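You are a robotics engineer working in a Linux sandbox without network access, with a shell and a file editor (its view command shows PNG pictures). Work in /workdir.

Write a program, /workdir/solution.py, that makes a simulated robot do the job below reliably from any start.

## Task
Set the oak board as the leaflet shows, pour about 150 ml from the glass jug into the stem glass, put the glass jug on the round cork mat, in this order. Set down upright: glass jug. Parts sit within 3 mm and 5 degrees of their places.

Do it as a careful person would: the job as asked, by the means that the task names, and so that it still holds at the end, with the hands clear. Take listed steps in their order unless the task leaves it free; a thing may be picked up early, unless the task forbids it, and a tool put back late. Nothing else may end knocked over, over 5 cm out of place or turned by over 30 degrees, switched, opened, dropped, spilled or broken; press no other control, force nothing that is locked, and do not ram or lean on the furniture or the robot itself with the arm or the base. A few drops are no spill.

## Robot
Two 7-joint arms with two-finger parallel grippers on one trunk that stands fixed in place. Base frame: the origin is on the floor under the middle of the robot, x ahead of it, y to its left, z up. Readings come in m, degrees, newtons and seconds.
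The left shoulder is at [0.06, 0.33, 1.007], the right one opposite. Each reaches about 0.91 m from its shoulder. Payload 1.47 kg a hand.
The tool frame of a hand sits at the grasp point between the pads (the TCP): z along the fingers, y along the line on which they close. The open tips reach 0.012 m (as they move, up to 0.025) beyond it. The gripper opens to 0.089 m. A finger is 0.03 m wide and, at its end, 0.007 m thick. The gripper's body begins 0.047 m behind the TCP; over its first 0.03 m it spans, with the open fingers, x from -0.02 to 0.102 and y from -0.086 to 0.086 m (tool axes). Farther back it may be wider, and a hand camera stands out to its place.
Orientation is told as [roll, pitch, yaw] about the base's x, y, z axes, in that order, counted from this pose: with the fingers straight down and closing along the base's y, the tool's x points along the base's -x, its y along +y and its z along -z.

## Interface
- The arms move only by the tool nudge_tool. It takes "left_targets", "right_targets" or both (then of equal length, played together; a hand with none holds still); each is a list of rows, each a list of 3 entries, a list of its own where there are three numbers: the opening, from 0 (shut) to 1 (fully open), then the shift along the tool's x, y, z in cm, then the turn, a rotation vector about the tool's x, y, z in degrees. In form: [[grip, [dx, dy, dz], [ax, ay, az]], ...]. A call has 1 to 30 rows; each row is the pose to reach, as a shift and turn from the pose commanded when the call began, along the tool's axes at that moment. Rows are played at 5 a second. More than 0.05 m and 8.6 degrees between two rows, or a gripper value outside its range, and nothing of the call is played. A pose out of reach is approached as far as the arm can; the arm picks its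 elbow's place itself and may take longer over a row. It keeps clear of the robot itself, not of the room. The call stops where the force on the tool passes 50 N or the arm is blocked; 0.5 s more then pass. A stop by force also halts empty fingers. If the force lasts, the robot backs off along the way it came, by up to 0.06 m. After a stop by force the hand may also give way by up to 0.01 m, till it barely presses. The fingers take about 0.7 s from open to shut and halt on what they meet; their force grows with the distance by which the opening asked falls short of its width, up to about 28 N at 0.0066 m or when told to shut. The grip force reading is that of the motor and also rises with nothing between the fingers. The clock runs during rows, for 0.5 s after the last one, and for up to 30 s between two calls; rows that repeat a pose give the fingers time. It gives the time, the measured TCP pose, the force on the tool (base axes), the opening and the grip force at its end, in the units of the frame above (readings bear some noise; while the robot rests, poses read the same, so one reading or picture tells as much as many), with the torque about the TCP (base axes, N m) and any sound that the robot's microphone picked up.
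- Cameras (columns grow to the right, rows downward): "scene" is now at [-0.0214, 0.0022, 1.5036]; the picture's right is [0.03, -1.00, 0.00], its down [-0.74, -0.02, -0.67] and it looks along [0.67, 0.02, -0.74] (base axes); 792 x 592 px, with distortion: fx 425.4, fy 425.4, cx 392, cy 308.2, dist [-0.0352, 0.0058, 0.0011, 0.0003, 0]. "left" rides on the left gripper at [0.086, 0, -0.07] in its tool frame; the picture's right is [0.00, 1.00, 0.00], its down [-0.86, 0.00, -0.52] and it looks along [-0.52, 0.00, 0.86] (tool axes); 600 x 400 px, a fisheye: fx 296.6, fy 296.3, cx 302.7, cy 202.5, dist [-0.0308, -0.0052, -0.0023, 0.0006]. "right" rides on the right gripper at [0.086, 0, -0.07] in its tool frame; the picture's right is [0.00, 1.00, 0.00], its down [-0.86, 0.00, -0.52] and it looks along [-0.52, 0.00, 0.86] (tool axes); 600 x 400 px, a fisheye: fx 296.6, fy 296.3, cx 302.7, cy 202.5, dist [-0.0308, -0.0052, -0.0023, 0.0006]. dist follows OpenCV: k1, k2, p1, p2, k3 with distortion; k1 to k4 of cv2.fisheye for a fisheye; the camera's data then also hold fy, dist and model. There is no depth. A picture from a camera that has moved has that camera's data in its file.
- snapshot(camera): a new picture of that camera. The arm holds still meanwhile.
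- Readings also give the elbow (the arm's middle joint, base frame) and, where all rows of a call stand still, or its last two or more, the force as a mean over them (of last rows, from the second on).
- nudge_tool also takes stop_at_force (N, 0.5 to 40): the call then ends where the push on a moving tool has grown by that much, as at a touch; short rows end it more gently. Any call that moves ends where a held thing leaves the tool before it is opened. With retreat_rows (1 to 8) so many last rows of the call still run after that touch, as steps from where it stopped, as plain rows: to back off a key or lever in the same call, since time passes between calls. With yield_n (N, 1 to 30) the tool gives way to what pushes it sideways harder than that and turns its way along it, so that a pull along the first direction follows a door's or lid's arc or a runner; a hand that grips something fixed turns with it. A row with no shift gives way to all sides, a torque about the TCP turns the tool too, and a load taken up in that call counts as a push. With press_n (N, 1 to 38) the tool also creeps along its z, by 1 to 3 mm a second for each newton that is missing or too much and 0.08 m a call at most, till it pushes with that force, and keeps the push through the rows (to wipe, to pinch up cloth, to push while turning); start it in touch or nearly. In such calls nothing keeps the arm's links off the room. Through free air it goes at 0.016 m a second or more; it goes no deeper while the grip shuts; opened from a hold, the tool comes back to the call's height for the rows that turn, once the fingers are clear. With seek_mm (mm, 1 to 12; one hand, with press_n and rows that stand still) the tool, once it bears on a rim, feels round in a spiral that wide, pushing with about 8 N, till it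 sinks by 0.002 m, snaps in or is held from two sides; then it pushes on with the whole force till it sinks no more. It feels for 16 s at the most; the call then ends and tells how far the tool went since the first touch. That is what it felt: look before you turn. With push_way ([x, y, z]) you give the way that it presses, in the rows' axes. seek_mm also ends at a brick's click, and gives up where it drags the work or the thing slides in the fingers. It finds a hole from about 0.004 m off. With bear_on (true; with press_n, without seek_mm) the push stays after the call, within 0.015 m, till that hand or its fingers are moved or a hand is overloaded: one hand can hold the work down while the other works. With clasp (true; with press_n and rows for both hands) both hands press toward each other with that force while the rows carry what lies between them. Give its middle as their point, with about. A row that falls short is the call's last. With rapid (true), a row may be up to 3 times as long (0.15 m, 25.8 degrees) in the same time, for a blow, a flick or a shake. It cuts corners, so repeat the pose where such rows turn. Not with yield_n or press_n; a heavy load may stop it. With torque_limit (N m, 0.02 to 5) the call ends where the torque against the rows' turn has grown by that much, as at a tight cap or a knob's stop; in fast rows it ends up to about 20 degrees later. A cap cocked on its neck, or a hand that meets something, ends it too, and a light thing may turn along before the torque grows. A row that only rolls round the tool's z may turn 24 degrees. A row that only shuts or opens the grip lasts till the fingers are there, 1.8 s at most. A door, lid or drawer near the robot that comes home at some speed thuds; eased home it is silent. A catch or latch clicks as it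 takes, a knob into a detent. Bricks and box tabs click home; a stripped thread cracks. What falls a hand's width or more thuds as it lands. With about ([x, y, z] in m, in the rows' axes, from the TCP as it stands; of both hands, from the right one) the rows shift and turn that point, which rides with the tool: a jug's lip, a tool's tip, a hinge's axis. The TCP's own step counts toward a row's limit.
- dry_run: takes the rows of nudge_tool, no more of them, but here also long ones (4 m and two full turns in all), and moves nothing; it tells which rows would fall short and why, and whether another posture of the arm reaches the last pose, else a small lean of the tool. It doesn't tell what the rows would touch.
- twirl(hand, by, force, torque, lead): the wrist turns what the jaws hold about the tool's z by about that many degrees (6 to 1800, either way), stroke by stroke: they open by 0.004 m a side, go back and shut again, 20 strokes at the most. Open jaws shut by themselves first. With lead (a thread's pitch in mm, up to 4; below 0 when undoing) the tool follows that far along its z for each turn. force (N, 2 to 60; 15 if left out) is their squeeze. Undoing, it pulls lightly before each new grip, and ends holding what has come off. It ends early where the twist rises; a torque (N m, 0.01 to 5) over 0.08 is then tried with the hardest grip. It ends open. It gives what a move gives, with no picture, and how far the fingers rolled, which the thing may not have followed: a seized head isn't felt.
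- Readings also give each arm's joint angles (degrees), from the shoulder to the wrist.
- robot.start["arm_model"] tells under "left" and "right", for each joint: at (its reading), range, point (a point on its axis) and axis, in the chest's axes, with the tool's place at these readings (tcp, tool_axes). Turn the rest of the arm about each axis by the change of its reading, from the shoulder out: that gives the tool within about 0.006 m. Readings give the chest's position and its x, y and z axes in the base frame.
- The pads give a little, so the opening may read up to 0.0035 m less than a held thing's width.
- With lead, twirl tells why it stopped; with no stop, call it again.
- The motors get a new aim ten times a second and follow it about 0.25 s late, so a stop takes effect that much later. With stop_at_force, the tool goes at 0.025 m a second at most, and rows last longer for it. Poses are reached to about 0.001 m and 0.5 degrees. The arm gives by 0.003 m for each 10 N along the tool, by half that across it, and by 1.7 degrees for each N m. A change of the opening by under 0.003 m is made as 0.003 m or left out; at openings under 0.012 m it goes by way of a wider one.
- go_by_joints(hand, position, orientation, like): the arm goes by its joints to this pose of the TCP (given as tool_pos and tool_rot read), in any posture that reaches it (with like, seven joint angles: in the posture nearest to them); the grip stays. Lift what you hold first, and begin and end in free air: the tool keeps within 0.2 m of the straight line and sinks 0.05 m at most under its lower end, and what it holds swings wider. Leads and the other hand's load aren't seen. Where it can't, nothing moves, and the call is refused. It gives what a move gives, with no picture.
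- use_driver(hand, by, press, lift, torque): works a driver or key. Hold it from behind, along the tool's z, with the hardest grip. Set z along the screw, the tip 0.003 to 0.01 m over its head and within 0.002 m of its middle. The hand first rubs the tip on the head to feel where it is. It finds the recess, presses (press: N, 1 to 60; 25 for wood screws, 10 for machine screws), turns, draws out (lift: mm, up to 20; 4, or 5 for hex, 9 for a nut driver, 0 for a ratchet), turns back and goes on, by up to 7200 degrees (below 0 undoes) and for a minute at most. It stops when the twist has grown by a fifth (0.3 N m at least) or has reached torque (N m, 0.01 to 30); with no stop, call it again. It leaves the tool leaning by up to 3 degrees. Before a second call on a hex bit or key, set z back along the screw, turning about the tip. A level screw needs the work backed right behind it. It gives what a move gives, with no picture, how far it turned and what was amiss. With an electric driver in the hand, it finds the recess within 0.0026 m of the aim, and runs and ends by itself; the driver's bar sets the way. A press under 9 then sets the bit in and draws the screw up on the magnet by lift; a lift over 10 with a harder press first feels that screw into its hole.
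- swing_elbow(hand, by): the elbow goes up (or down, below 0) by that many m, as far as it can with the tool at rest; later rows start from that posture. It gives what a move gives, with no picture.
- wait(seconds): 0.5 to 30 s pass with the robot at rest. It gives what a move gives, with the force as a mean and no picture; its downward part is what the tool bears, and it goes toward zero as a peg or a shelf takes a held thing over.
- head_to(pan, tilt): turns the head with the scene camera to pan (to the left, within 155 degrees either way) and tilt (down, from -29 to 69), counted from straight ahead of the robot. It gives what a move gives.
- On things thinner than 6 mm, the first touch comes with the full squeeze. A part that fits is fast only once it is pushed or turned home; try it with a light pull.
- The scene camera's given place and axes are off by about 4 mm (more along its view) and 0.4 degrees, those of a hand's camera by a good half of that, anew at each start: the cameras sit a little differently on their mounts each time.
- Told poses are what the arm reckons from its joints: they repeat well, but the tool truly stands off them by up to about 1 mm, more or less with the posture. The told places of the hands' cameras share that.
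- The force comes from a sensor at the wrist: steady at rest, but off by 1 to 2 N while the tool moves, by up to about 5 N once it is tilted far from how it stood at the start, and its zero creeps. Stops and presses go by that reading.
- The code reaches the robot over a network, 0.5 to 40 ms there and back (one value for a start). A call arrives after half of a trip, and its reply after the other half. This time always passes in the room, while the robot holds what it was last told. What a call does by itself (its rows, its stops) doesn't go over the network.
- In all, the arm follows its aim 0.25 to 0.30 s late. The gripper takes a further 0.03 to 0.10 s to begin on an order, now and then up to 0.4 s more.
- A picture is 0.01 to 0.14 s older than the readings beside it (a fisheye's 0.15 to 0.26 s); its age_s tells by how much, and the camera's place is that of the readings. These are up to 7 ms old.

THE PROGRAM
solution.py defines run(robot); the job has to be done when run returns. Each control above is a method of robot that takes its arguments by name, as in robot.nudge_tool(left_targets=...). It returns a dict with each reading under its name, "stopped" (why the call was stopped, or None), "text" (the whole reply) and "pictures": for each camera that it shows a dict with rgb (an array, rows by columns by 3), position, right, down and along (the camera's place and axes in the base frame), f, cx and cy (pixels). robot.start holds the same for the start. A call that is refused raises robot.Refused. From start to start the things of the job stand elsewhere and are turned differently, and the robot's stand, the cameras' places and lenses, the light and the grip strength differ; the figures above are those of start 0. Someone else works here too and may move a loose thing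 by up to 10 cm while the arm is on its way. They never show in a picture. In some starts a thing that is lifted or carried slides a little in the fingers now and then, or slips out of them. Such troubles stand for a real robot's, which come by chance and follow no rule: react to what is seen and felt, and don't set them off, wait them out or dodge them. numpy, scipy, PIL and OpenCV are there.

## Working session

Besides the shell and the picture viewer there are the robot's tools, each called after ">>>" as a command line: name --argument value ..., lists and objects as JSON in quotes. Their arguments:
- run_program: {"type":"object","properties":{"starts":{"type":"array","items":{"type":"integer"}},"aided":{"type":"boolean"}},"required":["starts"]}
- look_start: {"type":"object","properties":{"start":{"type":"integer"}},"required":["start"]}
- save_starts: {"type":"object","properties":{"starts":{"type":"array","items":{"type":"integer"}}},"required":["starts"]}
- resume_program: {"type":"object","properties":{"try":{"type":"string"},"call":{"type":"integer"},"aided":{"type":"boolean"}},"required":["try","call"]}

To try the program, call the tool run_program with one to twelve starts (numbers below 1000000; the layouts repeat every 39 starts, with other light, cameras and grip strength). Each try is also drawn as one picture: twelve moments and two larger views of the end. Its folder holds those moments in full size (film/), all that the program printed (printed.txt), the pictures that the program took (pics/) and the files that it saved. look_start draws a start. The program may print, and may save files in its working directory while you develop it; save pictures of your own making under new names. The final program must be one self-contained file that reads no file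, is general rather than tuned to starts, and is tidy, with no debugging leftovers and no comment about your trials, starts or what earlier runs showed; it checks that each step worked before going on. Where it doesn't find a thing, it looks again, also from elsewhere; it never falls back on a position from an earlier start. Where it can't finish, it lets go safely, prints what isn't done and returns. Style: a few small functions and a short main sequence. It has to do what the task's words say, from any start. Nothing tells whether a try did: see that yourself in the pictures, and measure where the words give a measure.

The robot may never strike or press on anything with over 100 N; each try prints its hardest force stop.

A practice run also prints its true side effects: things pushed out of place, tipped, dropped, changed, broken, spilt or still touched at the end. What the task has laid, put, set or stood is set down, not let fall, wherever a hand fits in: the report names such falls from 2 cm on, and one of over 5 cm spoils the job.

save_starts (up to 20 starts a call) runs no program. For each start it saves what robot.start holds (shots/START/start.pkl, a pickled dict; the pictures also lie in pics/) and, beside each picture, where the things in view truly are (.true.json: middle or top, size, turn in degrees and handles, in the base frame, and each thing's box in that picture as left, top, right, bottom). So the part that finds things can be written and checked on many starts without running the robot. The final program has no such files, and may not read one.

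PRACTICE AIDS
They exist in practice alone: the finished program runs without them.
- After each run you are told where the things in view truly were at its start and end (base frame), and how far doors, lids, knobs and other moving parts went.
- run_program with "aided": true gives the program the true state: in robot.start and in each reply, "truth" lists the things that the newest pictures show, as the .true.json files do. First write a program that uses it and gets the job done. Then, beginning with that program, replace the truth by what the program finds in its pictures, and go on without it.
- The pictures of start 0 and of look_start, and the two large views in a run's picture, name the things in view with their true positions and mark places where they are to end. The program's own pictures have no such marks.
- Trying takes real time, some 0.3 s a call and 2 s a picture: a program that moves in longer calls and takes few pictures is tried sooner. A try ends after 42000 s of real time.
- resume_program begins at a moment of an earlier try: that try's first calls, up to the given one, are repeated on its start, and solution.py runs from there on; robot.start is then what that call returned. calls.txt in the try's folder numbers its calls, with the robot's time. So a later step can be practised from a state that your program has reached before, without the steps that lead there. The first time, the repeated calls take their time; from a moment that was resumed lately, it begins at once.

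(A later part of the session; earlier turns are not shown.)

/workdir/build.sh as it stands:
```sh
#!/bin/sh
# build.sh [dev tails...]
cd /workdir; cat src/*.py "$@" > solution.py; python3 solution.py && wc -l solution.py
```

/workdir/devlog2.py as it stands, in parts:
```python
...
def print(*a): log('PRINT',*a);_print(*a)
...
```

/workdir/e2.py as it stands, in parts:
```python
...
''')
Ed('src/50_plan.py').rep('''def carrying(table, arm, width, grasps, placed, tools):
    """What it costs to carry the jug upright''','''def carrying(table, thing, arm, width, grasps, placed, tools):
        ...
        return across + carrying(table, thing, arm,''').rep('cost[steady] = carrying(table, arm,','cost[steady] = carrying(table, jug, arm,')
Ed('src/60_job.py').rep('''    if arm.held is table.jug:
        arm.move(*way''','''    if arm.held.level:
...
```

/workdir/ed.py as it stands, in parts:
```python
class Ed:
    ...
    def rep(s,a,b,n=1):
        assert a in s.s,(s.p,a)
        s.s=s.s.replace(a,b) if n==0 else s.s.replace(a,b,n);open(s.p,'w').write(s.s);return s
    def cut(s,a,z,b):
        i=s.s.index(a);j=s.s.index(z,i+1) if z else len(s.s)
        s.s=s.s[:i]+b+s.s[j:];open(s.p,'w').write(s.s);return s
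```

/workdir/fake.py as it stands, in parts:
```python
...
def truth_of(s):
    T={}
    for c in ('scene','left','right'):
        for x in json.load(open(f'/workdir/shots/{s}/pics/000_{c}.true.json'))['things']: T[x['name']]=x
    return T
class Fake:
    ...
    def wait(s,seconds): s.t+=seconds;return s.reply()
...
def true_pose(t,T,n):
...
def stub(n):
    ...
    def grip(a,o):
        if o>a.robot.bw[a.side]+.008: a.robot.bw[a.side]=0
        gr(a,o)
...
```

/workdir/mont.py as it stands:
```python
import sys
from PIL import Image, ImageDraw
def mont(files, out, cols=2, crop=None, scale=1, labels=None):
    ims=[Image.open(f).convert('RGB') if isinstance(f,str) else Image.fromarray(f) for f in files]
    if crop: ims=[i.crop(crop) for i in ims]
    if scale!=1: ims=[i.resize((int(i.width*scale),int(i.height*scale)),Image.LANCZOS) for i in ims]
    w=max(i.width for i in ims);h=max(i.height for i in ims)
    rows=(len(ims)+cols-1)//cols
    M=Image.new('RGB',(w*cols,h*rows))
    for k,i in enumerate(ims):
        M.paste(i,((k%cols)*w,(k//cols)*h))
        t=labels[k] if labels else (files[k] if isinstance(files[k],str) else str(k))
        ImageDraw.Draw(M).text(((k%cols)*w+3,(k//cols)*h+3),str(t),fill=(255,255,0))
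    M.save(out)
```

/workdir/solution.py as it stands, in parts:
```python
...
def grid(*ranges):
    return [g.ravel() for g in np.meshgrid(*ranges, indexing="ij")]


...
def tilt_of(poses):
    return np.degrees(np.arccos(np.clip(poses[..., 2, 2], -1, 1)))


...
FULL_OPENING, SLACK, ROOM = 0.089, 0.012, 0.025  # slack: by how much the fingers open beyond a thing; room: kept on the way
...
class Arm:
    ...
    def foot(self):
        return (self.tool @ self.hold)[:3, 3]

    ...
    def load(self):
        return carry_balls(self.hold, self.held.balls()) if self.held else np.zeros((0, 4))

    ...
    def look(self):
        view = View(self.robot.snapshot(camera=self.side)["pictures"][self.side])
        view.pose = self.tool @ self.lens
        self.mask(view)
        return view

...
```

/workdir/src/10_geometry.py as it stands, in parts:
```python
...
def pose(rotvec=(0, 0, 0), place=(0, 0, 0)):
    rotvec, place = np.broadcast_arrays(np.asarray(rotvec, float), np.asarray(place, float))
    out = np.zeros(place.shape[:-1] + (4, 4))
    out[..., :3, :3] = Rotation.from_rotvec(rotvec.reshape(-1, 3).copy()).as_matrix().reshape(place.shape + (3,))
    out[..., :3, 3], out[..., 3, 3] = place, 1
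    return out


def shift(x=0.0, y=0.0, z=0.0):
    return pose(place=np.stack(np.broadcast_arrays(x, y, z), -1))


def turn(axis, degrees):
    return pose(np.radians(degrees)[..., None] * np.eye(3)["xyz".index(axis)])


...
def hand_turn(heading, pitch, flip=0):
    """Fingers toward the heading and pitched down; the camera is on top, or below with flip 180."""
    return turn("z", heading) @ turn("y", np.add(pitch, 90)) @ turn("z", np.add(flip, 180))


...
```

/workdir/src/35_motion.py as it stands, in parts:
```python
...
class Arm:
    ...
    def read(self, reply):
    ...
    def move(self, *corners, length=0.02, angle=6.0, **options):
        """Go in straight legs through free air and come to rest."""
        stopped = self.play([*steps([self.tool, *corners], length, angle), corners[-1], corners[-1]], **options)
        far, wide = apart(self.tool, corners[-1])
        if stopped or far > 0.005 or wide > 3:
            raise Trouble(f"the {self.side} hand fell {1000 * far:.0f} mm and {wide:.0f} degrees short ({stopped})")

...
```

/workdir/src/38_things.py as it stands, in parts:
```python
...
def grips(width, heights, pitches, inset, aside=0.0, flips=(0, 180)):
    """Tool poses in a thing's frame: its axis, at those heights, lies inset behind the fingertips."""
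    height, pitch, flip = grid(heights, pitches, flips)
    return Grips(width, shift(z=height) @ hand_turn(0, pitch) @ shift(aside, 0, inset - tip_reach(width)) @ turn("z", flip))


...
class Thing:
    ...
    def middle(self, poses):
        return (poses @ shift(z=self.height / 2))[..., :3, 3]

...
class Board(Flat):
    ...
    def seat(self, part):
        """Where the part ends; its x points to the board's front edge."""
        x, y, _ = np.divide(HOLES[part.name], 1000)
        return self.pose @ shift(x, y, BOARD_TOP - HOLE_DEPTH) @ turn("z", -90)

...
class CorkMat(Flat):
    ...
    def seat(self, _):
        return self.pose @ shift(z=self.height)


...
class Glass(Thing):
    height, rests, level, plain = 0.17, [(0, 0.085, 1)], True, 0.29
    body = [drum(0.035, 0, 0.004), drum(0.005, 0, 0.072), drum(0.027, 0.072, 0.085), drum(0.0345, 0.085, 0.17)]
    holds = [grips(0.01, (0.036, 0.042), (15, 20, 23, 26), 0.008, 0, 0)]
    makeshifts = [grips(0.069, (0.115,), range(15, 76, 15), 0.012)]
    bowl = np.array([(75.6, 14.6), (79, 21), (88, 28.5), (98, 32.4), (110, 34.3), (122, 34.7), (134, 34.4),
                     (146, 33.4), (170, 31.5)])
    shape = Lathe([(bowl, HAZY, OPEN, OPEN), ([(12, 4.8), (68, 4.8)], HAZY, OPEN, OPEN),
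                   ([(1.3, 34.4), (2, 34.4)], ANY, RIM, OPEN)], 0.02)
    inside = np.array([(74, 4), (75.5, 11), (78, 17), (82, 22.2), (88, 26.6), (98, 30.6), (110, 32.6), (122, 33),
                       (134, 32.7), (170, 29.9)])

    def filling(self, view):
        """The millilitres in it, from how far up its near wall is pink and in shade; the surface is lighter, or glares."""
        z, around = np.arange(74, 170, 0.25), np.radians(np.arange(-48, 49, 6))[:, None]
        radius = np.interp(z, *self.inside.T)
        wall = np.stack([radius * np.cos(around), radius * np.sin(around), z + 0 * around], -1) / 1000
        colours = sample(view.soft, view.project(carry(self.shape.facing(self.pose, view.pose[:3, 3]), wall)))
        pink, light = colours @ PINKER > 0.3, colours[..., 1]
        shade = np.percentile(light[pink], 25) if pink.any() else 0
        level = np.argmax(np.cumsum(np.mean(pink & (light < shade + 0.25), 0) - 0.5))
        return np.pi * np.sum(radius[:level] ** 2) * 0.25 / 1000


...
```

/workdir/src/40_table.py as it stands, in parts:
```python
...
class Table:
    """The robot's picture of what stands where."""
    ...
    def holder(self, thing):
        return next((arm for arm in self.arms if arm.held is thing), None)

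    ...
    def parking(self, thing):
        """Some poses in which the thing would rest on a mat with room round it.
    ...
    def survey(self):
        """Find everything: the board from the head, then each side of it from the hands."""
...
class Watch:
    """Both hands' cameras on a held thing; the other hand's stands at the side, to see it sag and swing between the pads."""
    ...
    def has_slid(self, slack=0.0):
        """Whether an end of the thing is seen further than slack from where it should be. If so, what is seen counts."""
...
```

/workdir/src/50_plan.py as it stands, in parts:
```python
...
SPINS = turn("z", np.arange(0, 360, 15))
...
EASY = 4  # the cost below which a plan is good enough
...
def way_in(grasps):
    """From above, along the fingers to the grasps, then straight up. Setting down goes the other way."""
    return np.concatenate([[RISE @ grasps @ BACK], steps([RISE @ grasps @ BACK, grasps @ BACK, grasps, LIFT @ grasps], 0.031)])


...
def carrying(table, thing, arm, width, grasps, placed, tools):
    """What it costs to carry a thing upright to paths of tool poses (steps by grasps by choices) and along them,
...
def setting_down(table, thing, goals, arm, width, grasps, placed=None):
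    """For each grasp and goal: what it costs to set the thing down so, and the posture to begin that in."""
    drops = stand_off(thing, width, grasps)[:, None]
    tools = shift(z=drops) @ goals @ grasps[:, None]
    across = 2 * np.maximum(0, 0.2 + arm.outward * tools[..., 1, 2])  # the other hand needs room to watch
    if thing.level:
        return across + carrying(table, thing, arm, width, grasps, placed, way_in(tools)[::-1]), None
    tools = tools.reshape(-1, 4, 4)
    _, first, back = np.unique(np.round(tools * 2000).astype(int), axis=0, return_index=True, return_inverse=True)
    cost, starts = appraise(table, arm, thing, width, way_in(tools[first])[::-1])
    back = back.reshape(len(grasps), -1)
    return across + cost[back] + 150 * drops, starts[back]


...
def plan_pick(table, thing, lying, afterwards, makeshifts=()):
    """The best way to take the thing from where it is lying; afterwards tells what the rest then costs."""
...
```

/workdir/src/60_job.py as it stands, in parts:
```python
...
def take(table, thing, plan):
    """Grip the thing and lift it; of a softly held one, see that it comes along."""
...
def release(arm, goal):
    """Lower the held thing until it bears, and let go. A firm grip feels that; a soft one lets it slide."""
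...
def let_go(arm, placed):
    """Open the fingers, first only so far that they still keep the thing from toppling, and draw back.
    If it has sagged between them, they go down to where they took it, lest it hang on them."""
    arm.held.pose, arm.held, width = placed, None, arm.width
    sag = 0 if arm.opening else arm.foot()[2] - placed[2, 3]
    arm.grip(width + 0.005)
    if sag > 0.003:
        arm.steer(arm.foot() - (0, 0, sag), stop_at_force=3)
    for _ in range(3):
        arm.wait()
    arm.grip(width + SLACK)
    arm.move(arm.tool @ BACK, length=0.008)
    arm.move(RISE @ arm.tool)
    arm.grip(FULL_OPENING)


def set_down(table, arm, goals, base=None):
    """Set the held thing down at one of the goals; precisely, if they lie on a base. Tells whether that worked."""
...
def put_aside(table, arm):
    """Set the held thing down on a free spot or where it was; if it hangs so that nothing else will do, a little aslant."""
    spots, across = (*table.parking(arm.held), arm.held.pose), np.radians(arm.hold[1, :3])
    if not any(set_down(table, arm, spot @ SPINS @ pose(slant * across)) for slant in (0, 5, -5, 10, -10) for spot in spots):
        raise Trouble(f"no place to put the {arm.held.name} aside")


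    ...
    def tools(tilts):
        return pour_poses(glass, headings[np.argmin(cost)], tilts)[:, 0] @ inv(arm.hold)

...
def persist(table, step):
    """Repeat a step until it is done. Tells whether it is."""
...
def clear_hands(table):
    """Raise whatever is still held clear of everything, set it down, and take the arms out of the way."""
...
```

```bash
cd /workdir && cat > tp.py <<'E'
"""tp.py START seeds...: which parkings lead the glass on to the board, with the poses jittered"""
import os;os.environ['OMP_NUM_THREADS']='1';os.environ['OPENBLAS_NUM_THREADS']='1'
import glob,sys
for _f in sorted(glob.glob('/workdir/src/*.py')): exec(compile(open(_f).read(),_f,'exec'))
exec(open('fake.py').read())
def one(a):
    n,seed=a;stub(n);r=Fake(n);t=Table(r);t.survey();d=np.random.default_rng(seed)
    for arm in t.arms: arm.dice=np.random.default_rng(seed)
    for x in (t.board,t.cork,t.jug,*t.mats,t.glass,*t.parts[-2:],t.leaflet): x.pose=shift(*d.normal(0,.002,2))@x.pose@turn('z',d.normal(0,1))
    for p in t.parts[:6]: p.pose=t.board.seat(p)
    g=t.glass;aft=partial(setting_down,t,g,t.board.seat(g)@SPINS)
    out='%d/%d direct %.1f'%(n,seed,plan_pick(t,g,g.pose,aft).cost)
    S=t.parking(g);P=[plan_pick(t,g,s,aft) for s in S];C=np.array([p.cost for p in P])
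    out+=' | %d spots, left mat %d (%d on), right mat %d (%d on), cork %d (%d on)'%(len(S),*[v for m in (S[:,1,3]>.15,S[:,1,3]<-.15,abs(S[:,1,3])<.15) for v in (m.sum(),np.isfinite(C[m]).sum())])
    for k,i in enumerate(np.argsort(np.maximum(EASY,C),kind='stable')):
        p=plan_pick(t,g,g.pose,partial(setting_down,t,g,S[i]@SPINS),g.makeshifts)
        if p.arm: out+=' | #%d to %s %s w%.2f, then %.1f'%(k,S[i,:2,3].round(2),p.arm.side,p.width,C[i]);break
    return out
if __name__=='__main__':
    from multiprocessing import Pool
    for l in Pool(2,maxtasksperchild=1).imap(one,[(int(sys.argv[1]),int(s)) for s in sys.argv[2:]]): print(l,flush=True)
E
timeout 570 python3 tp.py 502 1 2 3 4 5 6 7 8
```

```text
502/1 direct inf | 49 spots, left mat 8 (3 on), right mat 40 (40 on), cork 1 (1 on) | #0 to [ 0.61 -0.25] left w0.01, then 1.8
502/2 direct inf | 50 spots, left mat 9 (3 on), right mat 40 (40 on), cork 1 (1 on) | #0 to [0.46 0.  ] left w0.01, then 2.7
502/3 direct inf | 50 spots, left mat 9 (4 on), right mat 40 (40 on), cork 1 (1 on) | #0 to [ 0.46 -0.  ] left w0.01, then 1.7
502/4 direct inf | 49 spots, left mat 9 (3 on), right mat 39 (39 on), cork 1 (1 on) | #0 to [0.56 0.43] left w0.01, then 3.9
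502/5 direct inf | 48 spots, left mat 8 (3 on), right mat 39 (39 on), cork 1 (1 on) | #0 to [ 0.61 -0.24] left w0.01, then 1.9
502/6 direct inf | 48 spots, left mat 8 (3 on), right mat 39 (39 on), cork 1 (1 on) | #0 to [ 0.46 -0.  ] left w0.01, then 1.8
502/7 direct inf | 50 spots, left mat 9 (3 on), right mat 40 (40 on), cork 1 (1 on) | #0 to [ 0.46 -0.  ] left w0.01, then 1.7
502/8 direct inf | 48 spots, left mat 8 (3 on), right mat 39 (39 on), cork 1 (1 on) | #0 to [ 0.46 -0.01] left w0.01, then 1.8
```

```bash
cd /workdir && grep -n "def check_hold" -A14 src/*.py | cut -d- -f3- | cut -c1-170; grep -n "def close_on" -A24 src/*.py | cut -d- -f3- | cut -c1-170; grep -n "def foot" -A5 src/*.py | cut -d- -f3- | cut -c1-170; grep -n "def best_fit" -A10 src/*.py | cut -d- -f3- | cut -c1-170; grep -n "def steer" -A16 src/*.py | cut -d- -f3- | cut -c1-170; grep -n "def hand_balls" -A22 src/*.py | cut -d- -f3- | cut -c1-170;  grep -n "def inspect" -A40 src/40_table.py | cut -d- -f2- | cut -c1-170; grep -n "class Thing" -A14 src/*.py | cut -d- -f3- | cut -c1-170
```

```text
src/35_motion.py:76:    def check_hold(self):
        """Where the fingers have closed in since they gripped, the thing has sagged to its neck: see by how much."""
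        if self.width < self.gripped - 0.003 and not self.held.level:
            self.wait()
            sag, swing = grid(np.arange(0, -0.051, -0.005), (0, -8, 8))
            seen, _ = self.held.best_fit([self.look()], shift(z=sag) @ self.tool @ turn("y", swing) @ self.hold)
            self.hold, self.gripped = between_pads(inv(self.tool) @ seen @ inv(self.hold)) @ self.hold, self.width

    def foot(self):
        return (self.tool @ self.hold)[:3, 3]

    def steer(self, foot, length=0.002, **options):
        """Shift the held thing so that its foot comes to that point. Gives how far above that it ends."""
        goal = pose(place=foot - self.foot()) @ self.tool
        self.play(steps([self.tool, goal], length), **options)
src/35_motion.py:65:    def close_on(self, thing, width, grasp):
        """Grip a thing; a soft one step by step, until the fingers just feel it. The pads centre it between them."""
        for squeeze, enough in zip(thing.squeezes, np.linspace(0.65, 0.2, len(thing.squeezes))):
            self.grip(max(0, width - squeeze))
            if np.mean([self.wait() for _ in range(3)]) > enough and abs(self.width - width) < 0.002 + width / 10:
                off = inv(self.tool) @ thing.pose @ grasp
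                self.held, self.hold, self.gripped = thing, between_pads(off) @ inv(grasp), self.width
                return
            self.grip(max(width, self.width) + self.dice.uniform(0.005, SLACK))
        raise Trouble(f"the fingers did not find the {thing.name}")

    def check_hold(self):
        """Where the fingers have closed in since they gripped, the thing has sagged to its neck: see by how much."""
        if self.width < self.gripped - 0.003 and not self.held.level:
            self.wait()
            sag, swing = grid(np.arange(0, -0.051, -0.005), (0, -8, 8))
            seen, _ = self.held.best_fit([self.look()], shift(z=sag) @ self.tool @ turn("y", swing) @ self.hold)
            self.hold, self.gripped = between_pads(inv(self.tool) @ seen @ inv(self.hold)) @ self.hold, self.width

    def foot(self):
        return (self.tool @ self.hold)[:3, 3]

    def steer(self, foot, length=0.002, **options):
        """Shift the held thing so that its foot comes to that point. Gives how far above that it ends."""
        goal = pose(place=foot - self.foot()) @ self.tool
src/35_motion.py:84:    def foot(self):
        return (self.tool @ self.hold)[:3, 3]

    def steer(self, foot, length=0.002, **options):
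        """Shift the held thing so that its foot comes to that point. Gives how far above that it ends."""
        goal = pose(place=foot - self.foot()) @ self.tool
src/38_things.py:69:    def best_fit(self, views, guesses, loose=1.0):
        """The best of the fits from the guesses; the first guess is the likeliest."""
        fits = [self.fit(views, guess, WIDE, loose) for guess in guesses]
        return max(fits, key=lambda fit: fit[1] + likeness(self.shape, views, fit[0]) / 2 + 0.03 * (fit is fits[0]))

    def score(self, views, poses):
        return likeness(self.shape, views, poses)

    def ways(self):
        """All ways to rest, with the middle over the origin."""
        return np.concatenate([shift(z=middle) @ turn("z", np.arange(count) * 360 / count) @ turn("y", tilt)
src/35_motion.py:87:    def steer(self, foot, length=0.002, **options):
        """Shift the held thing so that its foot comes to that point. Gives how far above that it ends."""
        goal = pose(place=foot - self.foot()) @ self.tool
        self.play(steps([self.tool, goal], length), **options)
        self.wait()
        return self.foot()[2] - foot[2]

    def load(self):
        return carry_balls(self.hold, self.held.balls()) if self.held else np.zeros((0, 4))

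    def balls(self, q, hand=None):
        hand = np.vstack([hand_balls(self.width), self.load()]) if hand is None else hand
        return np.concatenate([self.chain.balls(q), carry_balls(self.chain.forward(q)[0], hand)], -2)

    def solids(self):
        hand = hand_balls(self.width)
        rough = np.vstack([(0, 0, 0, 0.02 + self.width / 2), hand[hand[:, 3] > 0.01] + (0, 0, 0, 0.008), self.load()])
src/30_arm.py:18:def hand_balls(opening):
    """Balls that fill the fingers, their links, the body, the camera and the flange, in the tool frame."""
    y, z = opening / 2, tip_reach(opening)
    half = [(x, y + r, z - back, r) for back, r in ((0.003, 0.0035), (0.014, 0.0055), (0.025, 0.006), (0.036, 0.006))
            for x in (r - 0.016, 0, 0.016 - r)]
    half += [(0, y + 0.016, z - 0.052, 0.017), (0, 0.8 * y + 0.037, z - 0.072, 0.017), (0, y / 2 + 0.045, -0.08, 0.016),
             (0, 0.028, -0.069, 0.026), (0, 0.025, -0.1, 0.032)]
    middle = [(0, 0, -0.069, 0.026), (0.09, 0, -0.086, 0.026), (0.055, 0, -0.105, 0.016), (-0.04, 0, -0.098, 0.028),
              (0, 0, -0.14, 0.05), (0, 0, -0.2, 0.05), (0, 0, -0.25, 0.055)]
    return np.vstack([half, np.multiply(half, (1, -1, 1, 1)), middle])


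class Chain:
    """Kinematics of one arm, for stacks of joint angles (radians)."""

    def __init__(self, start, side):
        model = start["arm_model"][side]
        self.chest = pose(Rotation.from_matrix(np.transpose(start["chest axes"])).as_rotvec(), start["chest position"])
        self.zero, self.limits = np.radians(model["at"]), np.radians(model["range"])
        self.points, self.axes = np.array(model["point"]), unit(np.array(model["axis"]))
        self.tool = pose(Rotation.from_matrix(np.transpose(model["tool_axes"])).as_rotvec(), model["tcp"])
        self.samples = np.random.default_rng(0).uniform(*EASY_JOINTS.T, (40000, 7))
        self.index = cKDTree(self.key(self.forward(self.samples)[0]))
199:    def inspect(self, thing, base=None):
        """Look closely at a thing; near its place on the base, at how it stands to that."""
        for _ in range(3):
            near = base if base and norm((thing.pose - base.seat(thing))[:2, 3]) < 0.02 else None
            views = self.look_round(thing.middle(thing.pose), 0.14 + thing.height / 2, (35, 35, 65), near, thing)
            seen = self.follow(thing, views, hunches=base.seat(thing) @ LEANS if near and thing.props else ())
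            if seen and near or self.find(thing, views, thing.middle(thing.pose), 0.05) or seen:
                sunk = (base.seat(thing) - thing.pose)[2, 3] if near else 0  # nothing lies deeper than its seat
                thing.pose = shift(z=max(0, sunk)) @ thing.pose
                thing.study(views)
                if norm(thing.middle(thing.pose) - thing.middle(self.perches[thing])) < 0.012:
                    self.perches[thing] = thing.pose
                return self.review(views, thing)
            self.seek(thing)
        raise Trouble(f"the {thing.name} does not show in close views")


class Watch:
    """Both hands' cameras on a held thing; the other hand's stands at the side, to see it sag and swing between the pads."""

    def __init__(self, table, arm, base, error):
        self.table, self.arm, self.helper, self.hole = table, arm, table.other(arm), base and base.hole(arm.held)
        view = self.helper.peek(arm.foot(), 0.12 + arm.held.height / 3, 20, table.solids(self.helper), arm.tool[:3, :3:2].T)
        arm.mask(view)
        self.post, self.shown = error @ inv(table.anchor([view], base)) @ view.pose, False

    def has_slid(self, slack=0.0):
        """Whether an end of the thing is seen further than slack from where it should be. If so, what is seen counts."""
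        arm, thing, views = self.arm, self.arm.held, [self.arm.look(), self.helper.look()]
        arm.mask(views[1])
        views[1].pose, views[0].hole, views[1].hole = self.post, self.hole, self.hole
        sag, swing = grid((0, -0.006, -0.012, -0.018), (0, -6, 6)) if slack else np.zeros((2, 1))
        views = [self.table.bare(view, thing, self.table.glass) for view in views]  # it shows through the glass
        seen, share = thing.best_fit(views, shift(z=sag) @ arm.tool @ turn("y", swing) @ arm.hold)
        self.shown = share > thing.plain
        ends = np.outer((0, thing.height), (0, 0, 1))
        slid = self.shown and norm(carry(seen - arm.tool @ arm.hold, ends), axis=1).max() > slack
        if slid:
            arm.hold = inv(arm.tool) @ seen
        return slid
src/38_things.py:27:class Thing:
    """Something on the table. Its frame is at its foot, with z along its axis.

    height, shape, body: its size, its looks, and the solids that it fills.
    rests: the ways it can lie, as (tilt, height of its middle, number of headings to try).
    ends: its frames that look alike.
    props: where along it small stands hold it up.
    leeway: how far a guess of its pose may be off (m and degrees).
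    plain: the share of its outline that shows at the least in close views.
    wobble: the tilt from which it rights itself.
    holds, makeshifts, top: its grips, best kind first; those that only do for setting it aside; those for guiding it.
    squeezes: by how much less than its width to shut.
    level: whether it has to be carried upright.
    drop: how far above its seat it may be let go.
    play, lean: how far from its seat and from upright it may show.
```

```bash
cd /workdir && sed -n 41,68p src/38_things.py | cut -c1-170; grep -n "def anchor" -A16 src/40_table.py | cut -c1-170; grep -n "def bare" -A10 src/40_table.py | cut -c1-170;  grep -n "def peek" -A30 src/35_motion.py | cut -c1-170; grep -n "    def move" -A14 src/3[05]*.py | cut -d- -f3- | cut -c1-170; cat ed.py
```

```text
    play, lean: how far from its seat and from upright it may show.
    """
    leeway, props, squeezes, wobble = (0.004, 0.004, 0.004, 6, 6, 6), (), (FULL_OPENING,), 5
    ends, makeshifts, drop, level, play, lean, plain = np.eye(4)[None], [], 0.0, False, 0.003, 4.5, 0.37

    def __init__(self, name):
        self.name, self.pose = name, None

    def solids(self):
        return [] if self.pose is None else [Solid(self.pose @ part.pose, part.half) for part in self.body]

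    def balls(self):
        radius = max(part.half[0] for part in self.body)
        return np.array([(0, 0, z, 1.1 * radius) for z in np.linspace(0.7 * radius, self.height - 0.7 * radius, 9)])

    def middle(self, poses):
        return (poses @ shift(z=self.height / 2))[..., :3, 3]

    def nudged(self, poses, x):
        middle = self.middle(poses)
        return pose(place=middle) @ nudge_of(x) @ pose(place=-middle) @ poses

    def fit(self, views, guess, spans=NARROW, loose=1.0):
        """The pose near the guess whose outline lies on the edges, and the share of the outline that does."""
        x, share = align([(view, self.shape) for view in views],
                         lambda x, view, _: inv(view.pose) @ self.nudged(guess, x), np.multiply(self.leeway, loose), spans)
        return self.nudged(guess, x), share

192:    def anchor(self, views, base):
193-        """The error of a hand, from how the base shows in its views."""
194-        error, there = self.offset(views, base, 1, WIDE)
195-        if not there:
196-            raise Trouble(f"the {base.name} was not seen in its place", base)
197-        return error
198-
199-    def inspect(self, thing, base=None):
200-        """Look closely at a thing; near its place on the base, at how it stands to that."""
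201-        for _ in range(3):
202-            near = base if base and norm((thing.pose - base.seat(thing))[:2, 3]) < 0.02 else None
203-            views = self.look_round(thing.middle(thing.pose), 0.14 + thing.height / 2, (35, 35, 65), near, thing)
204-            seen = self.follow(thing, views, hunches=base.seat(thing) @ LEANS if near and thing.props else ())
205-            if seen and near or self.find(thing, views, thing.middle(thing.pose), 0.05) or seen:
206-                sunk = (base.seat(thing) - thing.pose)[2, 3] if near else 0  # nothing lies deeper than its seat
207-                thing.pose = shift(z=max(0, sunk)) @ thing.pose
208-                thing.study(views)
163:    def bare(self, view, *without):
164-        """The view without what loose things, but for those named, may hide."""
165-        view = copy(view)
166-        view.free = view.free.copy()
167-        for other in self.loose:
168-            arm = self.holder(other)
169-            if other not in without and other.pose is not None:
170-                view.hide(carry_balls(arm.tool @ arm.hold if arm else other.pose, other.balls()))
171-        return view
172-
173-    def review(self, views, *without):
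204:    def peek(self, spot, reach, elevation, solids, across=()):
205-        """A picture of the spot from about that distance and elevation, with little in the way, and across those directions."""
206-        heading, higher, further, roll = grid(np.arange(-120, 121, 15), (0, 12, 24), (1, 1.35, 1.8, 2.4), (0, 90, 180, 270))
207-        cameras = pose(place=spot) @ hand_turn(heading, elevation + higher, roll) @ shift(z=-reach * further)
208-        sights = cameras[:, :3, 2]
209-        lines = np.insert(spot - sights[:, None] * np.arange(0.02, 0.2, 0.015)[:, None], 3, 0.02, 2)
210-        tall = [solid for solid in solids if not solid.soft and distance(solid, spot) > 0 and solid.pose[2, 3] > TABLE + 0.015]
211-        hidden = clearance(tall, lines[:, :, None]) < 0
212-        alike = sum(np.abs(sights @ unit(direction)) ** 3 for direction in across)
213-        tools = cameras @ turn("x", -6) @ inv(LENS)
214-        low = tools[:, 2, 3] < 2 * spot[2] - TABLE + 0.02
215-        cost = higher / 20 + 2 * further + np.minimum(0.6 * hidden.sum(1), 3) + 5 * alike + low
216-        self.reach(tools, solids, cost + self.dice.uniform(0, 0.5, len(cost)))
217-        return self.look()
src/35_motion.py:54:    def move(self, *corners, length=0.02, angle=6.0, **options):
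        """Go in straight legs through free air and come to rest."""
        stopped = self.play([*steps([self.tool, *corners], length, angle), corners[-1], corners[-1]], **options)
        far, wide = apart(self.tool, corners[-1])
        if stopped or far > 0.005 or wide > 3:
            raise Trouble(f"the {self.side} hand fell {1000 * far:.0f} mm and {wide:.0f} degrees short ({stopped})")

    def grip(self, opening):
        self.opening = opening
        self.play([self.tool] * 3)

    def close_on(self, thing, width, grasp):
        """Grip a thing; a soft one step by step, until the fingers just feel it. The pads centre it between them."""
        for squeeze, enough in zip(thing.squeezes, np.linspace(0.65, 0.2, len(thing.squeezes))):
            self.grip(max(0, width - squeeze))
class Ed:
    def __init__(s,p): s.p=p;s.s=open(p).read()
    def rep(s,a,b,n=1):
        assert a in s.s,(s.p,a)
        s.s=s.s.replace(a,b) if n==0 else s.s.replace(a,b,n);open(s.p,'w').write(s.s);return s
    def cut(s,a,z,b):
        i=s.s.index(a);j=s.s.index(z,i+1) if z else len(s.s)
        s.s=s.s[:i]+b+s.s[j:];open(s.p,'w').write(s.s);return s
```

```bash
cd /workdir && python3 - <<'E'
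from ed import Ed
Ed('src/38_things.py').rep('''    wobble: the tilt from which it rights itself.
''','''    wobble: the tilt from which it rights itself.
    swings: the angles by which it may swing between the pads.
''').rep('''    leeway, props, squeezes, wobble = (0.004, 0.004, 0.004, 6, 6, 6), (), (FULL_OPENING,), 5
''','''    leeway, props, squeezes, wobble, swings = (0.004, 0.004, 0.004, 6, 6, 6), (), (FULL_OPENING,), 5, (0, -6, 6)
''').rep('''    height, rests, level, plain = 0.17, [(0, 0.085, 1)], True, 0.29
''','''    height, rests, level, plain, swings = 0.17, [(0, 0.085, 1)], True, 0.29, (0, *range(-45, 46, 10))
''')
Ed('src/40_table.py').rep('grid((0, -0.006, -0.012, -0.018), (0, -6, 6))','grid((0, -0.006, -0.012, -0.018), thing.swings)')
Ed('src/60_job.py').rep('''            arm.grip(FULL_OPENING)
    if stray in''','''            arm.grip(FULL_OPENING)
    if table.holder(table.glass):  # it may have slid down its stem and hang aslant
        Watch(table, table.holder(table.glass), None, np.eye(4)).has_slid(0.015)
    if stray in''').rep('''    if not any(set_down(table, arm, spot @ SPINS @ pose(slant * across)) for slant in (0, 5, -5, 10, -10) for spot in spots):
''','''    slants = (0, 5, -5, 10, -10, 15, -15)
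    if not any(set_down(table, arm, spot @ SPINS @ pose(slant * across)) for slant in slants for spot in spots):
''')
E
cat > probe_u.py <<'E'


# ---- dev: the swung glass
import pickle, time, json
exec(open('/workdir/fake.py').read())
np.set_printoptions(precision=3, suppress=True, linewidth=200)
def run(robot):
    first = pickle.load(open('/workdir/shots/502/start.pkl', 'rb'))
    last = {}
    class R:
        start, Refused = first, robot.Refused
        def __getattr__(s, n): return getattr(robot, n)
        def snapshot(s, **k):
            r = robot.snapshot(**k)
            g = [(x['centre'], x['tilt']) for x in r['truth'] if 'stem' in x['name']]
            if g and g != last.get('g'): print('  truth', g); last['g'] = g
            return r
    table = Table(R())
    T = truth_of(502)
    for t in (*table.flats, table.leaflet, *table.loose): t.pose = true_pose(t, T, 502)
    table.mats[0].pose, table.mats[1].pose = shift(0.617, 0.349, 0.74) @ turn('z', 81), shift(0.577, -0.313, 0.74) @ turn('z', -97)
    for t in (table.scoop, *table.parts[-2:]): table.perches[t] = t.pose
    for t in table.loose: table.perches.setdefault(t, t.pose)
    for p in table.parts[:6]: p.pose = table.board.seat(p)
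    for arm in table.arms: arm.wait()
    arm, g = table.arms[0], table.glass
    arm.held, arm.opening, arm.gripped, arm.hold = g, 0, arm.width, inv(grips(0.01, (0.036,), (20,), 0.008, 0, 0).tools[0])
    hs = Watch.has_slid
    def hs2(w, *a):
        t0 = time.process_time(); s = hs(w, *a); P = w.arm.tool @ w.arm.hold
        print('  watch slid', s, 'shown', w.shown, 'tilt %.1f' % tilt_of(P), 'middle', w.arm.held.middle(P), 'cpu %.0f' % (time.process_time() - t0)); return s
    Watch.has_slid = hs2
    rl = release
    def rl2(arm, goal):
        print('  release at', goal[:3, 3], 'slant %.0f' % tilt_of(goal), 'hand z', arm.tool[:3, 2], 'cpu %.0f' % time.process_time()); rl(arm, goal); arm.look()
    globals()['release'] = rl2
    todo = [lambda: release(arm, shift(*arm.foot()[:2], 0.748))]
    print(persist(table, lambda: (todo.pop() if todo else partial(put, table, g, table.board))()))
    clear_hands(table)
E
grep -n "perches" src/*.py | cut -c1-150; ./build.sh probe_u.py
```

```text
src/40_table.py:19:        self.perches, self.head_error, self.setbacks = {}, np.eye(4), 0
src/40_table.py:40:                for thing, perch in self.perches.items() for z in thing.props]
src/40_table.py:142:            self.perches[thing] = thing.pose
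src/40_table.py:209:                if norm(thing.middle(thing.pose) - thing.middle(self.perches[thing])) < 0.012:
src/40_table.py:210:                    self.perches[thing] = thing.pose
1732 solution.py
```

>>> resume_program --try "074_start502" --call 744 --aided true

```text
start 502: the program crashed; ended at 1413 s after 58 calls; force stops 0; side effects: serve glass is still touched; picture: runs/078_start502/film.png
truly, at the start (base frame, m): oak board middle [0.664, 0.004, 0.752], turned -86.0 degrees; stem glass middle [0.567, 0.418, 0.833], turned 81.0 degrees; jar of sesame seeds middle [0.687, -0.407, 0.79], turned -42.0 degrees; jar of hemp seeds middle [0.471, -0.38, 0.79], turned 115.0 degrees; jar of chia seeds middle [0.641, -0.232, 0.79], turned -100.0 degrees; covered dish of goji berries middle [0.562, -0.313, 0.77], turned -101.0 degrees; garnish strawberry middle [0.535, -0.174, 0.757], turned 142.0 degrees; wooden seed scoop middle [0.492, -0.274, 0.762], turned 82.0 degrees; red paper straw middle [0.716, 0.333, 0.759], turned 171.0 degrees; green paper straw middle [0.677, 0.34, 0.759], turned 171.0 degrees; glass jug middle [0.546, 0.285, 0.808], turned 171.0 degrees; round cork mat top [0.465, -0.003, 0.748], turned -88.0 degrees
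truly, at the end (base frame, m): oak board middle [0.664, 0.004, 0.752], turned -86.0 degrees; stem glass middle [0.604, 0.407, 1.069], turned 81.0 degrees; jar of sesame seeds middle [0.703, 0.007, 0.792], turned 6.0 degrees; jar of hemp seeds middle [0.709, -0.055, 0.792], turned 30.0 degrees; jar of chia seeds middle [0.712, -0.117, 0.792], turned -125.0 degrees; covered dish of goji berries middle [0.637, -0.111, 0.772], turned 126.0 degrees; garnish strawberry middle [0.629, -0.048, 0.763], turned 126.0 degrees; wooden seed scoop middle [0.626, 0.005, 0.796], turned -86.0 degrees; red paper straw middle [0.716, 0.333, 0.759], turned 171.0 degrees; green paper straw middle [0.677, 0.34, 0.759], turned 171.0 degrees; glass jug middle [0.546, 0.285, 0.808], turned 171.0 degrees; round cork mat top [0.465, -0.003, 0.748], turned -88.0 degrees; dark grey board middle [0.617, 0.349, 0.749], turned 81.0 degrees; dark grey board middle [0.577, -0.313, 0.749], turned -97.0 degrees
  release at [0.603 0.422 0.748] slant 0 hand z [ 0.004 -0.94  -0.342] cpu 1
Trouble: the glass does not go down
  truth [([0.605, 0.407, 0.969], 35)]
  watch slid True shown True tilt 34.5 middle [0.604 0.408 0.969] cpu 1
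Trouble: no place to put the glass aside
  watch slid False shown True tilt 34.5 middle [0.604 0.408 0.969] cpu 1
Trouble: no place to put the glass aside
  watch slid False shown True tilt 34.5 middle [0.604 0.408 0.969] cpu 1
Trouble: no place to put the glass aside
  watch slid False shown True tilt 34.5 middle [0.604 0.408 0.969] cpu 1
Trouble: no place to put the glass aside
  watch slid False shown True tilt 34.5 middle [0.604 0.408 0.969] cpu 1
Trouble: no place to put the glass aside
  watch slid False shown True tilt 34.5 middle [0.604 0.408 0.969] cpu 1
Trouble: no place to put the glass aside
  watch slid False shown True tilt 34.5 middle [0.604 0.408 0.969] cpu 1
Trouble: no place to put the glass aside
  watch slid False shown True tilt 34.5 middle [0.604 0.408 0.969] cpu 1
Trouble: no place to put the glass aside
  watch slid False shown True tilt 34.5 middle [0.604 0.408 0.969] cpu 1
Trouble: no place to put the glass aside
False
Traceback (most recent call last):
  File "solution.py", line 1732, in run
    clear_hands(table)
    ~~~~~~~~~~~^^^^^^^
  File "solution.py", line 1669, in clear_hands
    put_aside(table, arm)
    ~~~~~~~~~^^^^^^^^^^^^
  File "solution.py", line 1523, in put_aside
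    raise Trouble(f"no place to put the {arm.held.name} aside")
<run_path>.Trouble: no place to put the glass aside
```

```bash
cd /workdir; cat > ts.py <<'E'
import os;os.environ['OMP_NUM_THREADS']='1';os.environ['OPENBLAS_NUM_THREADS']='1'
import glob,sys
for _f in sorted(glob.glob('/workdir/src/*.py')): exec(compile(open(_f).read(),_f,'exec'))
exec(open('fake.py').read())
np.set_printoptions(precision=3,suppress=True,linewidth=160)
n=502;stub(n);r=Fake(n);t=Table(r);t.survey()
t.mats[0].pose,t.mats[1].pose=shift(0.617,0.349,0.74)@turn('z',81),shift(0.577,-0.313,0.74)@turn('z',-97)
for p in t.parts[:6]: p.pose=t.board.seat(p)
g=t.glass;g.pose=shift(.603,.422,.748)
p=plan_pick(t,g,g.pose,partial(setting_down,t,g,g.pose@SPINS));a=p.arm
tool=shift(.603,.422,.95)@hand_turn(-90,20,0)
print(tool[:3,:3].T)
take(t,g,p);a.move(shift(z=.05)@a.tool)
print('tool',a.tool[:3,3],a.tool[:3,2])
old=a.hold
for sag in (0.02,):
    W=a.tool@turn('y',-34.5)@old@shift(z=-sag);a.hold=inv(a.tool)@W;print('tilt',tilt_of(W),W[:3,2],'middle off',g.middle(W)-a.tool[:3,3])
    across=np.radians(a.hold[1,:3]);S=[*t.parking(g),g.pose]
    for sl in (10,15,18,20,25,-15,-18,-20,-25):
        ok=[]
        for s in S[::2]+[t.cork.seat(g)]:
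            G=shift(z=.035*np.sin(np.radians(abs(sl))))@s@SPINS@pose(sl*across)
            c,_=setting_down(t,g,G,a,a.width,inv(a.hold)[None])
            if np.isfinite(c.min()): ok.append(s[:2,3].round(2).tolist())
        print(sl,'hand z',(G[0]@inv(a.hold))[2,2:],len(ok),ok[:6],flush=True)
E
timeout 500 python3 ts.py
```

```text
[[ 0.    -0.342  0.94 ]
 [-1.    -0.     0.   ]
 [ 0.    -0.94  -0.342]]
tool [0.603 0.438 0.96 ] [ 0.    -0.94  -0.342]
tilt 34.49999999993596 [ 0.    -0.566  0.824] middle off [ 0.    -0.026  0.01 ]
10 hand z [0.415 0.812] 0 []
15 hand z [0.492 0.813] 0 []
18 hand z [0.537 0.813] 0 []
20 hand z [0.566 0.813] 0 []
25 hand z [0.636 0.812] 0 []
-15 hand z [-0.009  0.821] 4 [[0.6, 0.42], [0.6, 0.4], [0.63, 0.42], [0.62, 0.4]]
-18 hand z [-0.061  0.822] 5 [[0.6, 0.42], [0.6, 0.4], [0.63, 0.42], [0.62, 0.4], [0.58, -0.27]]
-20 hand z [-0.096  0.823] 7 [[0.6, 0.42], [0.6, 0.4], [0.63, 0.42], [0.62, 0.4], [0.57, -0.34], [0.58, -0.31]]
-25 hand z [-0.182  0.825] 11 [[0.6, 0.42], [0.6, 0.4], [0.63, 0.42], [0.62, 0.4], [0.5, -0.37], [0.57, -0.34]]
```

```bash
cd /workdir && ls runs/078_start502/pics | head -12; python3 - <<'E'
import glob
from mont import mont
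f=sorted(glob.glob('/workdir/runs/078_start502/pics/*.png'))
f=[x for x in f if '/000_' not in x]
mont([f[1],f[2],'/workdir/shots/502/pics/000_scene.png'],'/workdir/v/a.png',3,scale=.9,labels=[x.split('/')[-1] for x in (f[1],f[2],'scene')])
E
```

```text
813_right.json
813_right.png
814_left.json
814_left.png
815_right.json
815_right.png
819_right.json
819_right.png
820_left.json
820_left.png
821_right.json
821_right.png
```

View /workdir/v/a.png

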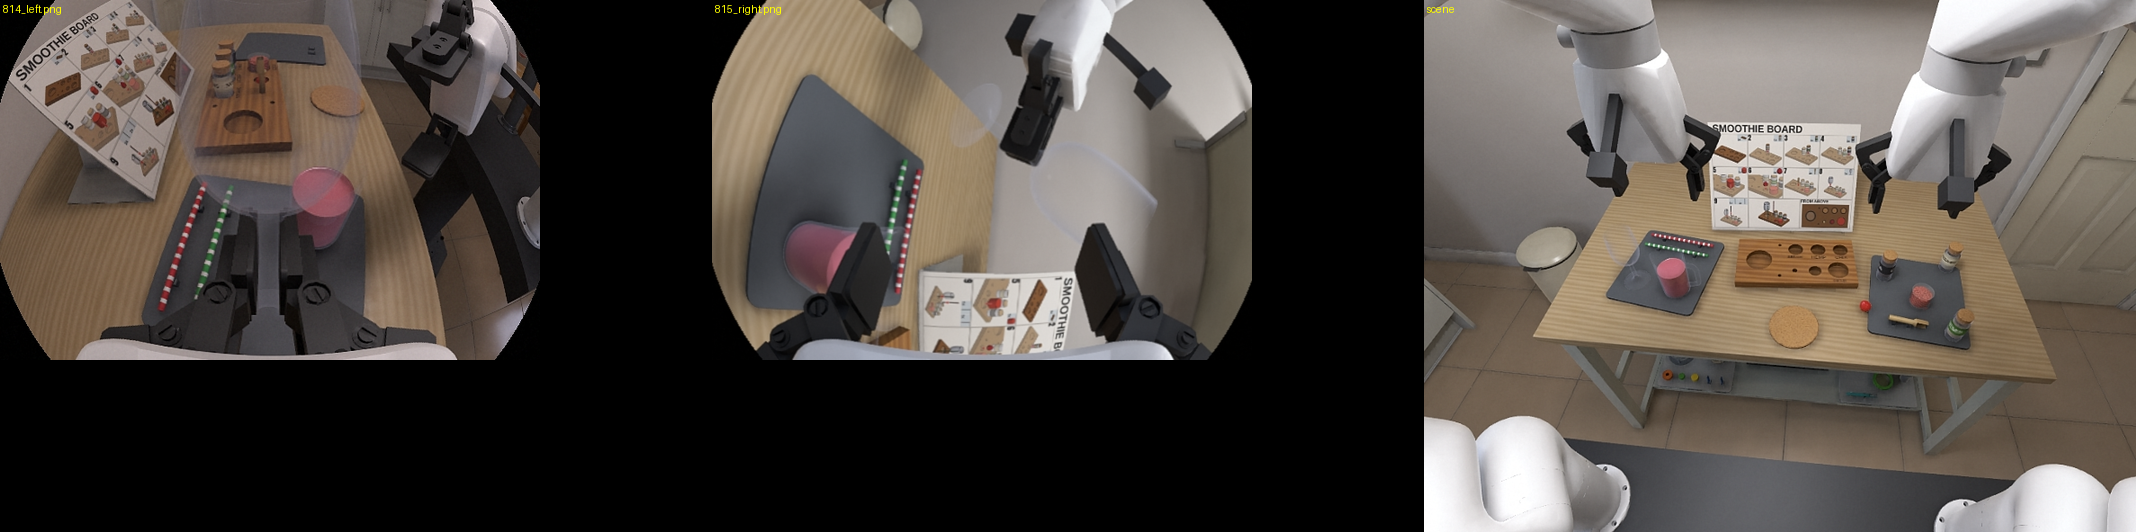

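```bash
cd /workdir && grep -n "def tilt_of" -A3 src/10*.py; grep -n "^SLACK\|SLACK =\|, SLACK" src/*.py | head -2; python3 - <<'E'
from ed import Ed
Ed('src/50_plan.py').rep('''    if thing.level:
        return across + carrying(table, thing, arm, width, grasps, placed, way_in(tools)[::-1]), None
''','''    if thing.level:
        edge = shift(z=thing.body[0].half[0] * norm(goals[:, :2, 2], axis=1))  # set down aslant, it bears on that
        return across + carrying(table, thing, arm, width, grasps, placed, way_in(edge @ tools)[::-1]), None
''')
Ed('probe_u.py').rep("    clear_hands(table)\n","    print(arm.hold); persist(table, partial(clear_hands, table))\n").rep("    todo = [","    globals()['SETBACKS'] = 3\n    todo = [")
E
./build.sh probe_u.py
```

```text
66:def tilt_of(poses):
67-    return np.degrees(np.arccos(np.clip(poses[..., 2, 2], -1, 1)))
68-
69-
src/30_arm.py:5:FULL_OPENING, SLACK, ROOM = 0.089, 0.012, 0.025  # slack: by how much the fingers open beyond a thing; room: kept on the way
src/35_motion.py:73:            self.grip(max(width, self.width) + self.dice.uniform(0.005, SLACK))
1734 solution.py
```

>>> resume_program --try "074_start502" --call 744 --aided true

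```text
start 502: the program ran to its end; ended at 1324 s after 45 calls; force stops 0; side effects: serve glass is still touched; picture: runs/079_start502/film.png
truly, at the start (base frame, m): oak board middle [0.664, 0.004, 0.752], turned -86.0 degrees; stem glass middle [0.567, 0.418, 0.833], turned 81.0 degrees; jar of sesame seeds middle [0.687, -0.407, 0.79], turned -42.0 degrees; jar of hemp seeds middle [0.471, -0.38, 0.79], turned 115.0 degrees; jar of chia seeds middle [0.641, -0.232, 0.79], turned -100.0 degrees; covered dish of goji berries middle [0.562, -0.313, 0.77], turned -101.0 degrees; garnish strawberry middle [0.535, -0.174, 0.757], turned 142.0 degrees; wooden seed scoop middle [0.492, -0.274, 0.762], turned 82.0 degrees; red paper straw middle [0.716, 0.333, 0.759], turned 171.0 degrees; green paper straw middle [0.677, 0.34, 0.759], turned 171.0 degrees; glass jug middle [0.546, 0.285, 0.808], turned 171.0 degrees; round cork mat top [0.465, -0.003, 0.748], turned -88.0 degrees
truly, at the end (base frame, m): oak board middle [0.664, 0.004, 0.752], turned -86.0 degrees; stem glass middle [0.605, 0.408, 1.07], turned 81.0 degrees; jar of sesame seeds middle [0.703, 0.007, 0.792], turned 6.0 degrees; jar of hemp seeds middle [0.709, -0.055, 0.792], turned 30.0 degrees; jar of chia seeds middle [0.712, -0.117, 0.792], turned -125.0 degrees; covered dish of goji berries middle [0.637, -0.111, 0.772], turned 126.0 degrees; garnish strawberry middle [0.629, -0.048, 0.763], turned 126.0 degrees; wooden seed scoop middle [0.626, 0.005, 0.796], turned -86.0 degrees; red paper straw middle [0.716, 0.333, 0.759], turned 171.0 degrees; green paper straw middle [0.677, 0.34, 0.759], turned 171.0 degrees; glass jug middle [0.546, 0.285, 0.808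], turned 171.0 degrees; round cork mat top [0.465, -0.003, 0.748], turned -88.0 degrees; dark grey board middle [0.617, 0.349, 0.749], turned 81.0 degrees; dark grey board middle [0.577, -0.313, 0.749], turned -97.0 degrees
  release at [0.603 0.422 0.748] slant 0 hand z [ 0.004 -0.94  -0.342] cpu 1
Trouble: the glass does not go down
  truth [([0.605, 0.407, 0.969], 35)]
  watch slid True shown True tilt 34.6 middle [0.604 0.408 0.969] cpu 1
Trouble: no place to put the glass aside
  watch slid False shown True tilt 34.6 middle [0.604 0.408 0.969] cpu 1
Trouble: no place to put the glass aside
False
[[-0.252 -0.008  0.968 -0.053]
 [ 0.    -1.    -0.008  0.001]
 [ 0.968 -0.002  0.252  0.   ]
 [ 0.     0.     0.     1.   ]]
Trouble: no place to put the glass aside
  truth [([0.605, 0.408, 1.069], 35)]
  watch slid False shown True tilt 34.6 middle [0.604 0.408 1.07 ] cpu 1
Trouble: no place to put the glass aside
  watch slid False shown True tilt 34.6 middle [0.604 0.408 1.069] cpu 1
Trouble: no place to put the glass aside
```

```bash
cd /workdir && python3 - <<'E'
from ed import Ed
Ed('ts.py').cut("    W=a.tool@turn","    across=","    H=np.array([[-0.252,-0.008,0.968,-0.053],[0,-1,-0.008,.001],[.968,-.002,.252,0],[0,0,0,1]]);a.hold=pose(Rotation.from_matrix(H[:3,:3]).as_rotvec(),H[:3,3])\n").rep("(10,15,18,20,25,-15,-18,-20,-25)","(-15,-16,-17,-18,-20)").rep("G=shift(z=.035*np.sin(np.radians(abs(sl))))@s","G=s").rep("S[::2]+","S+")
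E
timeout 500 python3 ts.py | tail -5
```

```text
-15 hand z [-0.007  0.801] 0 []
-16 hand z [-0.025  0.801] 0 []
-17 hand z [-0.042  0.801] 9 [[0.6, 0.42], [0.58, 0.43], [0.6, 0.4], [0.56, 0.43], [0.63, 0.42], [0.56, 0.41]]
-18 hand z [-0.059  0.801] 9 [[0.6, 0.42], [0.58, 0.43], [0.6, 0.4], [0.56, 0.43], [0.63, 0.42], [0.56, 0.41]]
-20 hand z [-0.094  0.801] 13 [[0.6, 0.42], [0.58, 0.43], [0.6, 0.4], [0.56, 0.43], [0.63, 0.42], [0.56, 0.41]]
```

```bash
cd /workdir && python3 - <<'E'
from ed import Ed
Ed('src/60_job.py').rep("slants = (0, 5, -5, 10, -10, 15, -15)","slants = (0, 5, -5, 10, -10, 14, -14, 18, -18)")
E
./build.sh probe_u.py
```

```text
1734 solution.py
```

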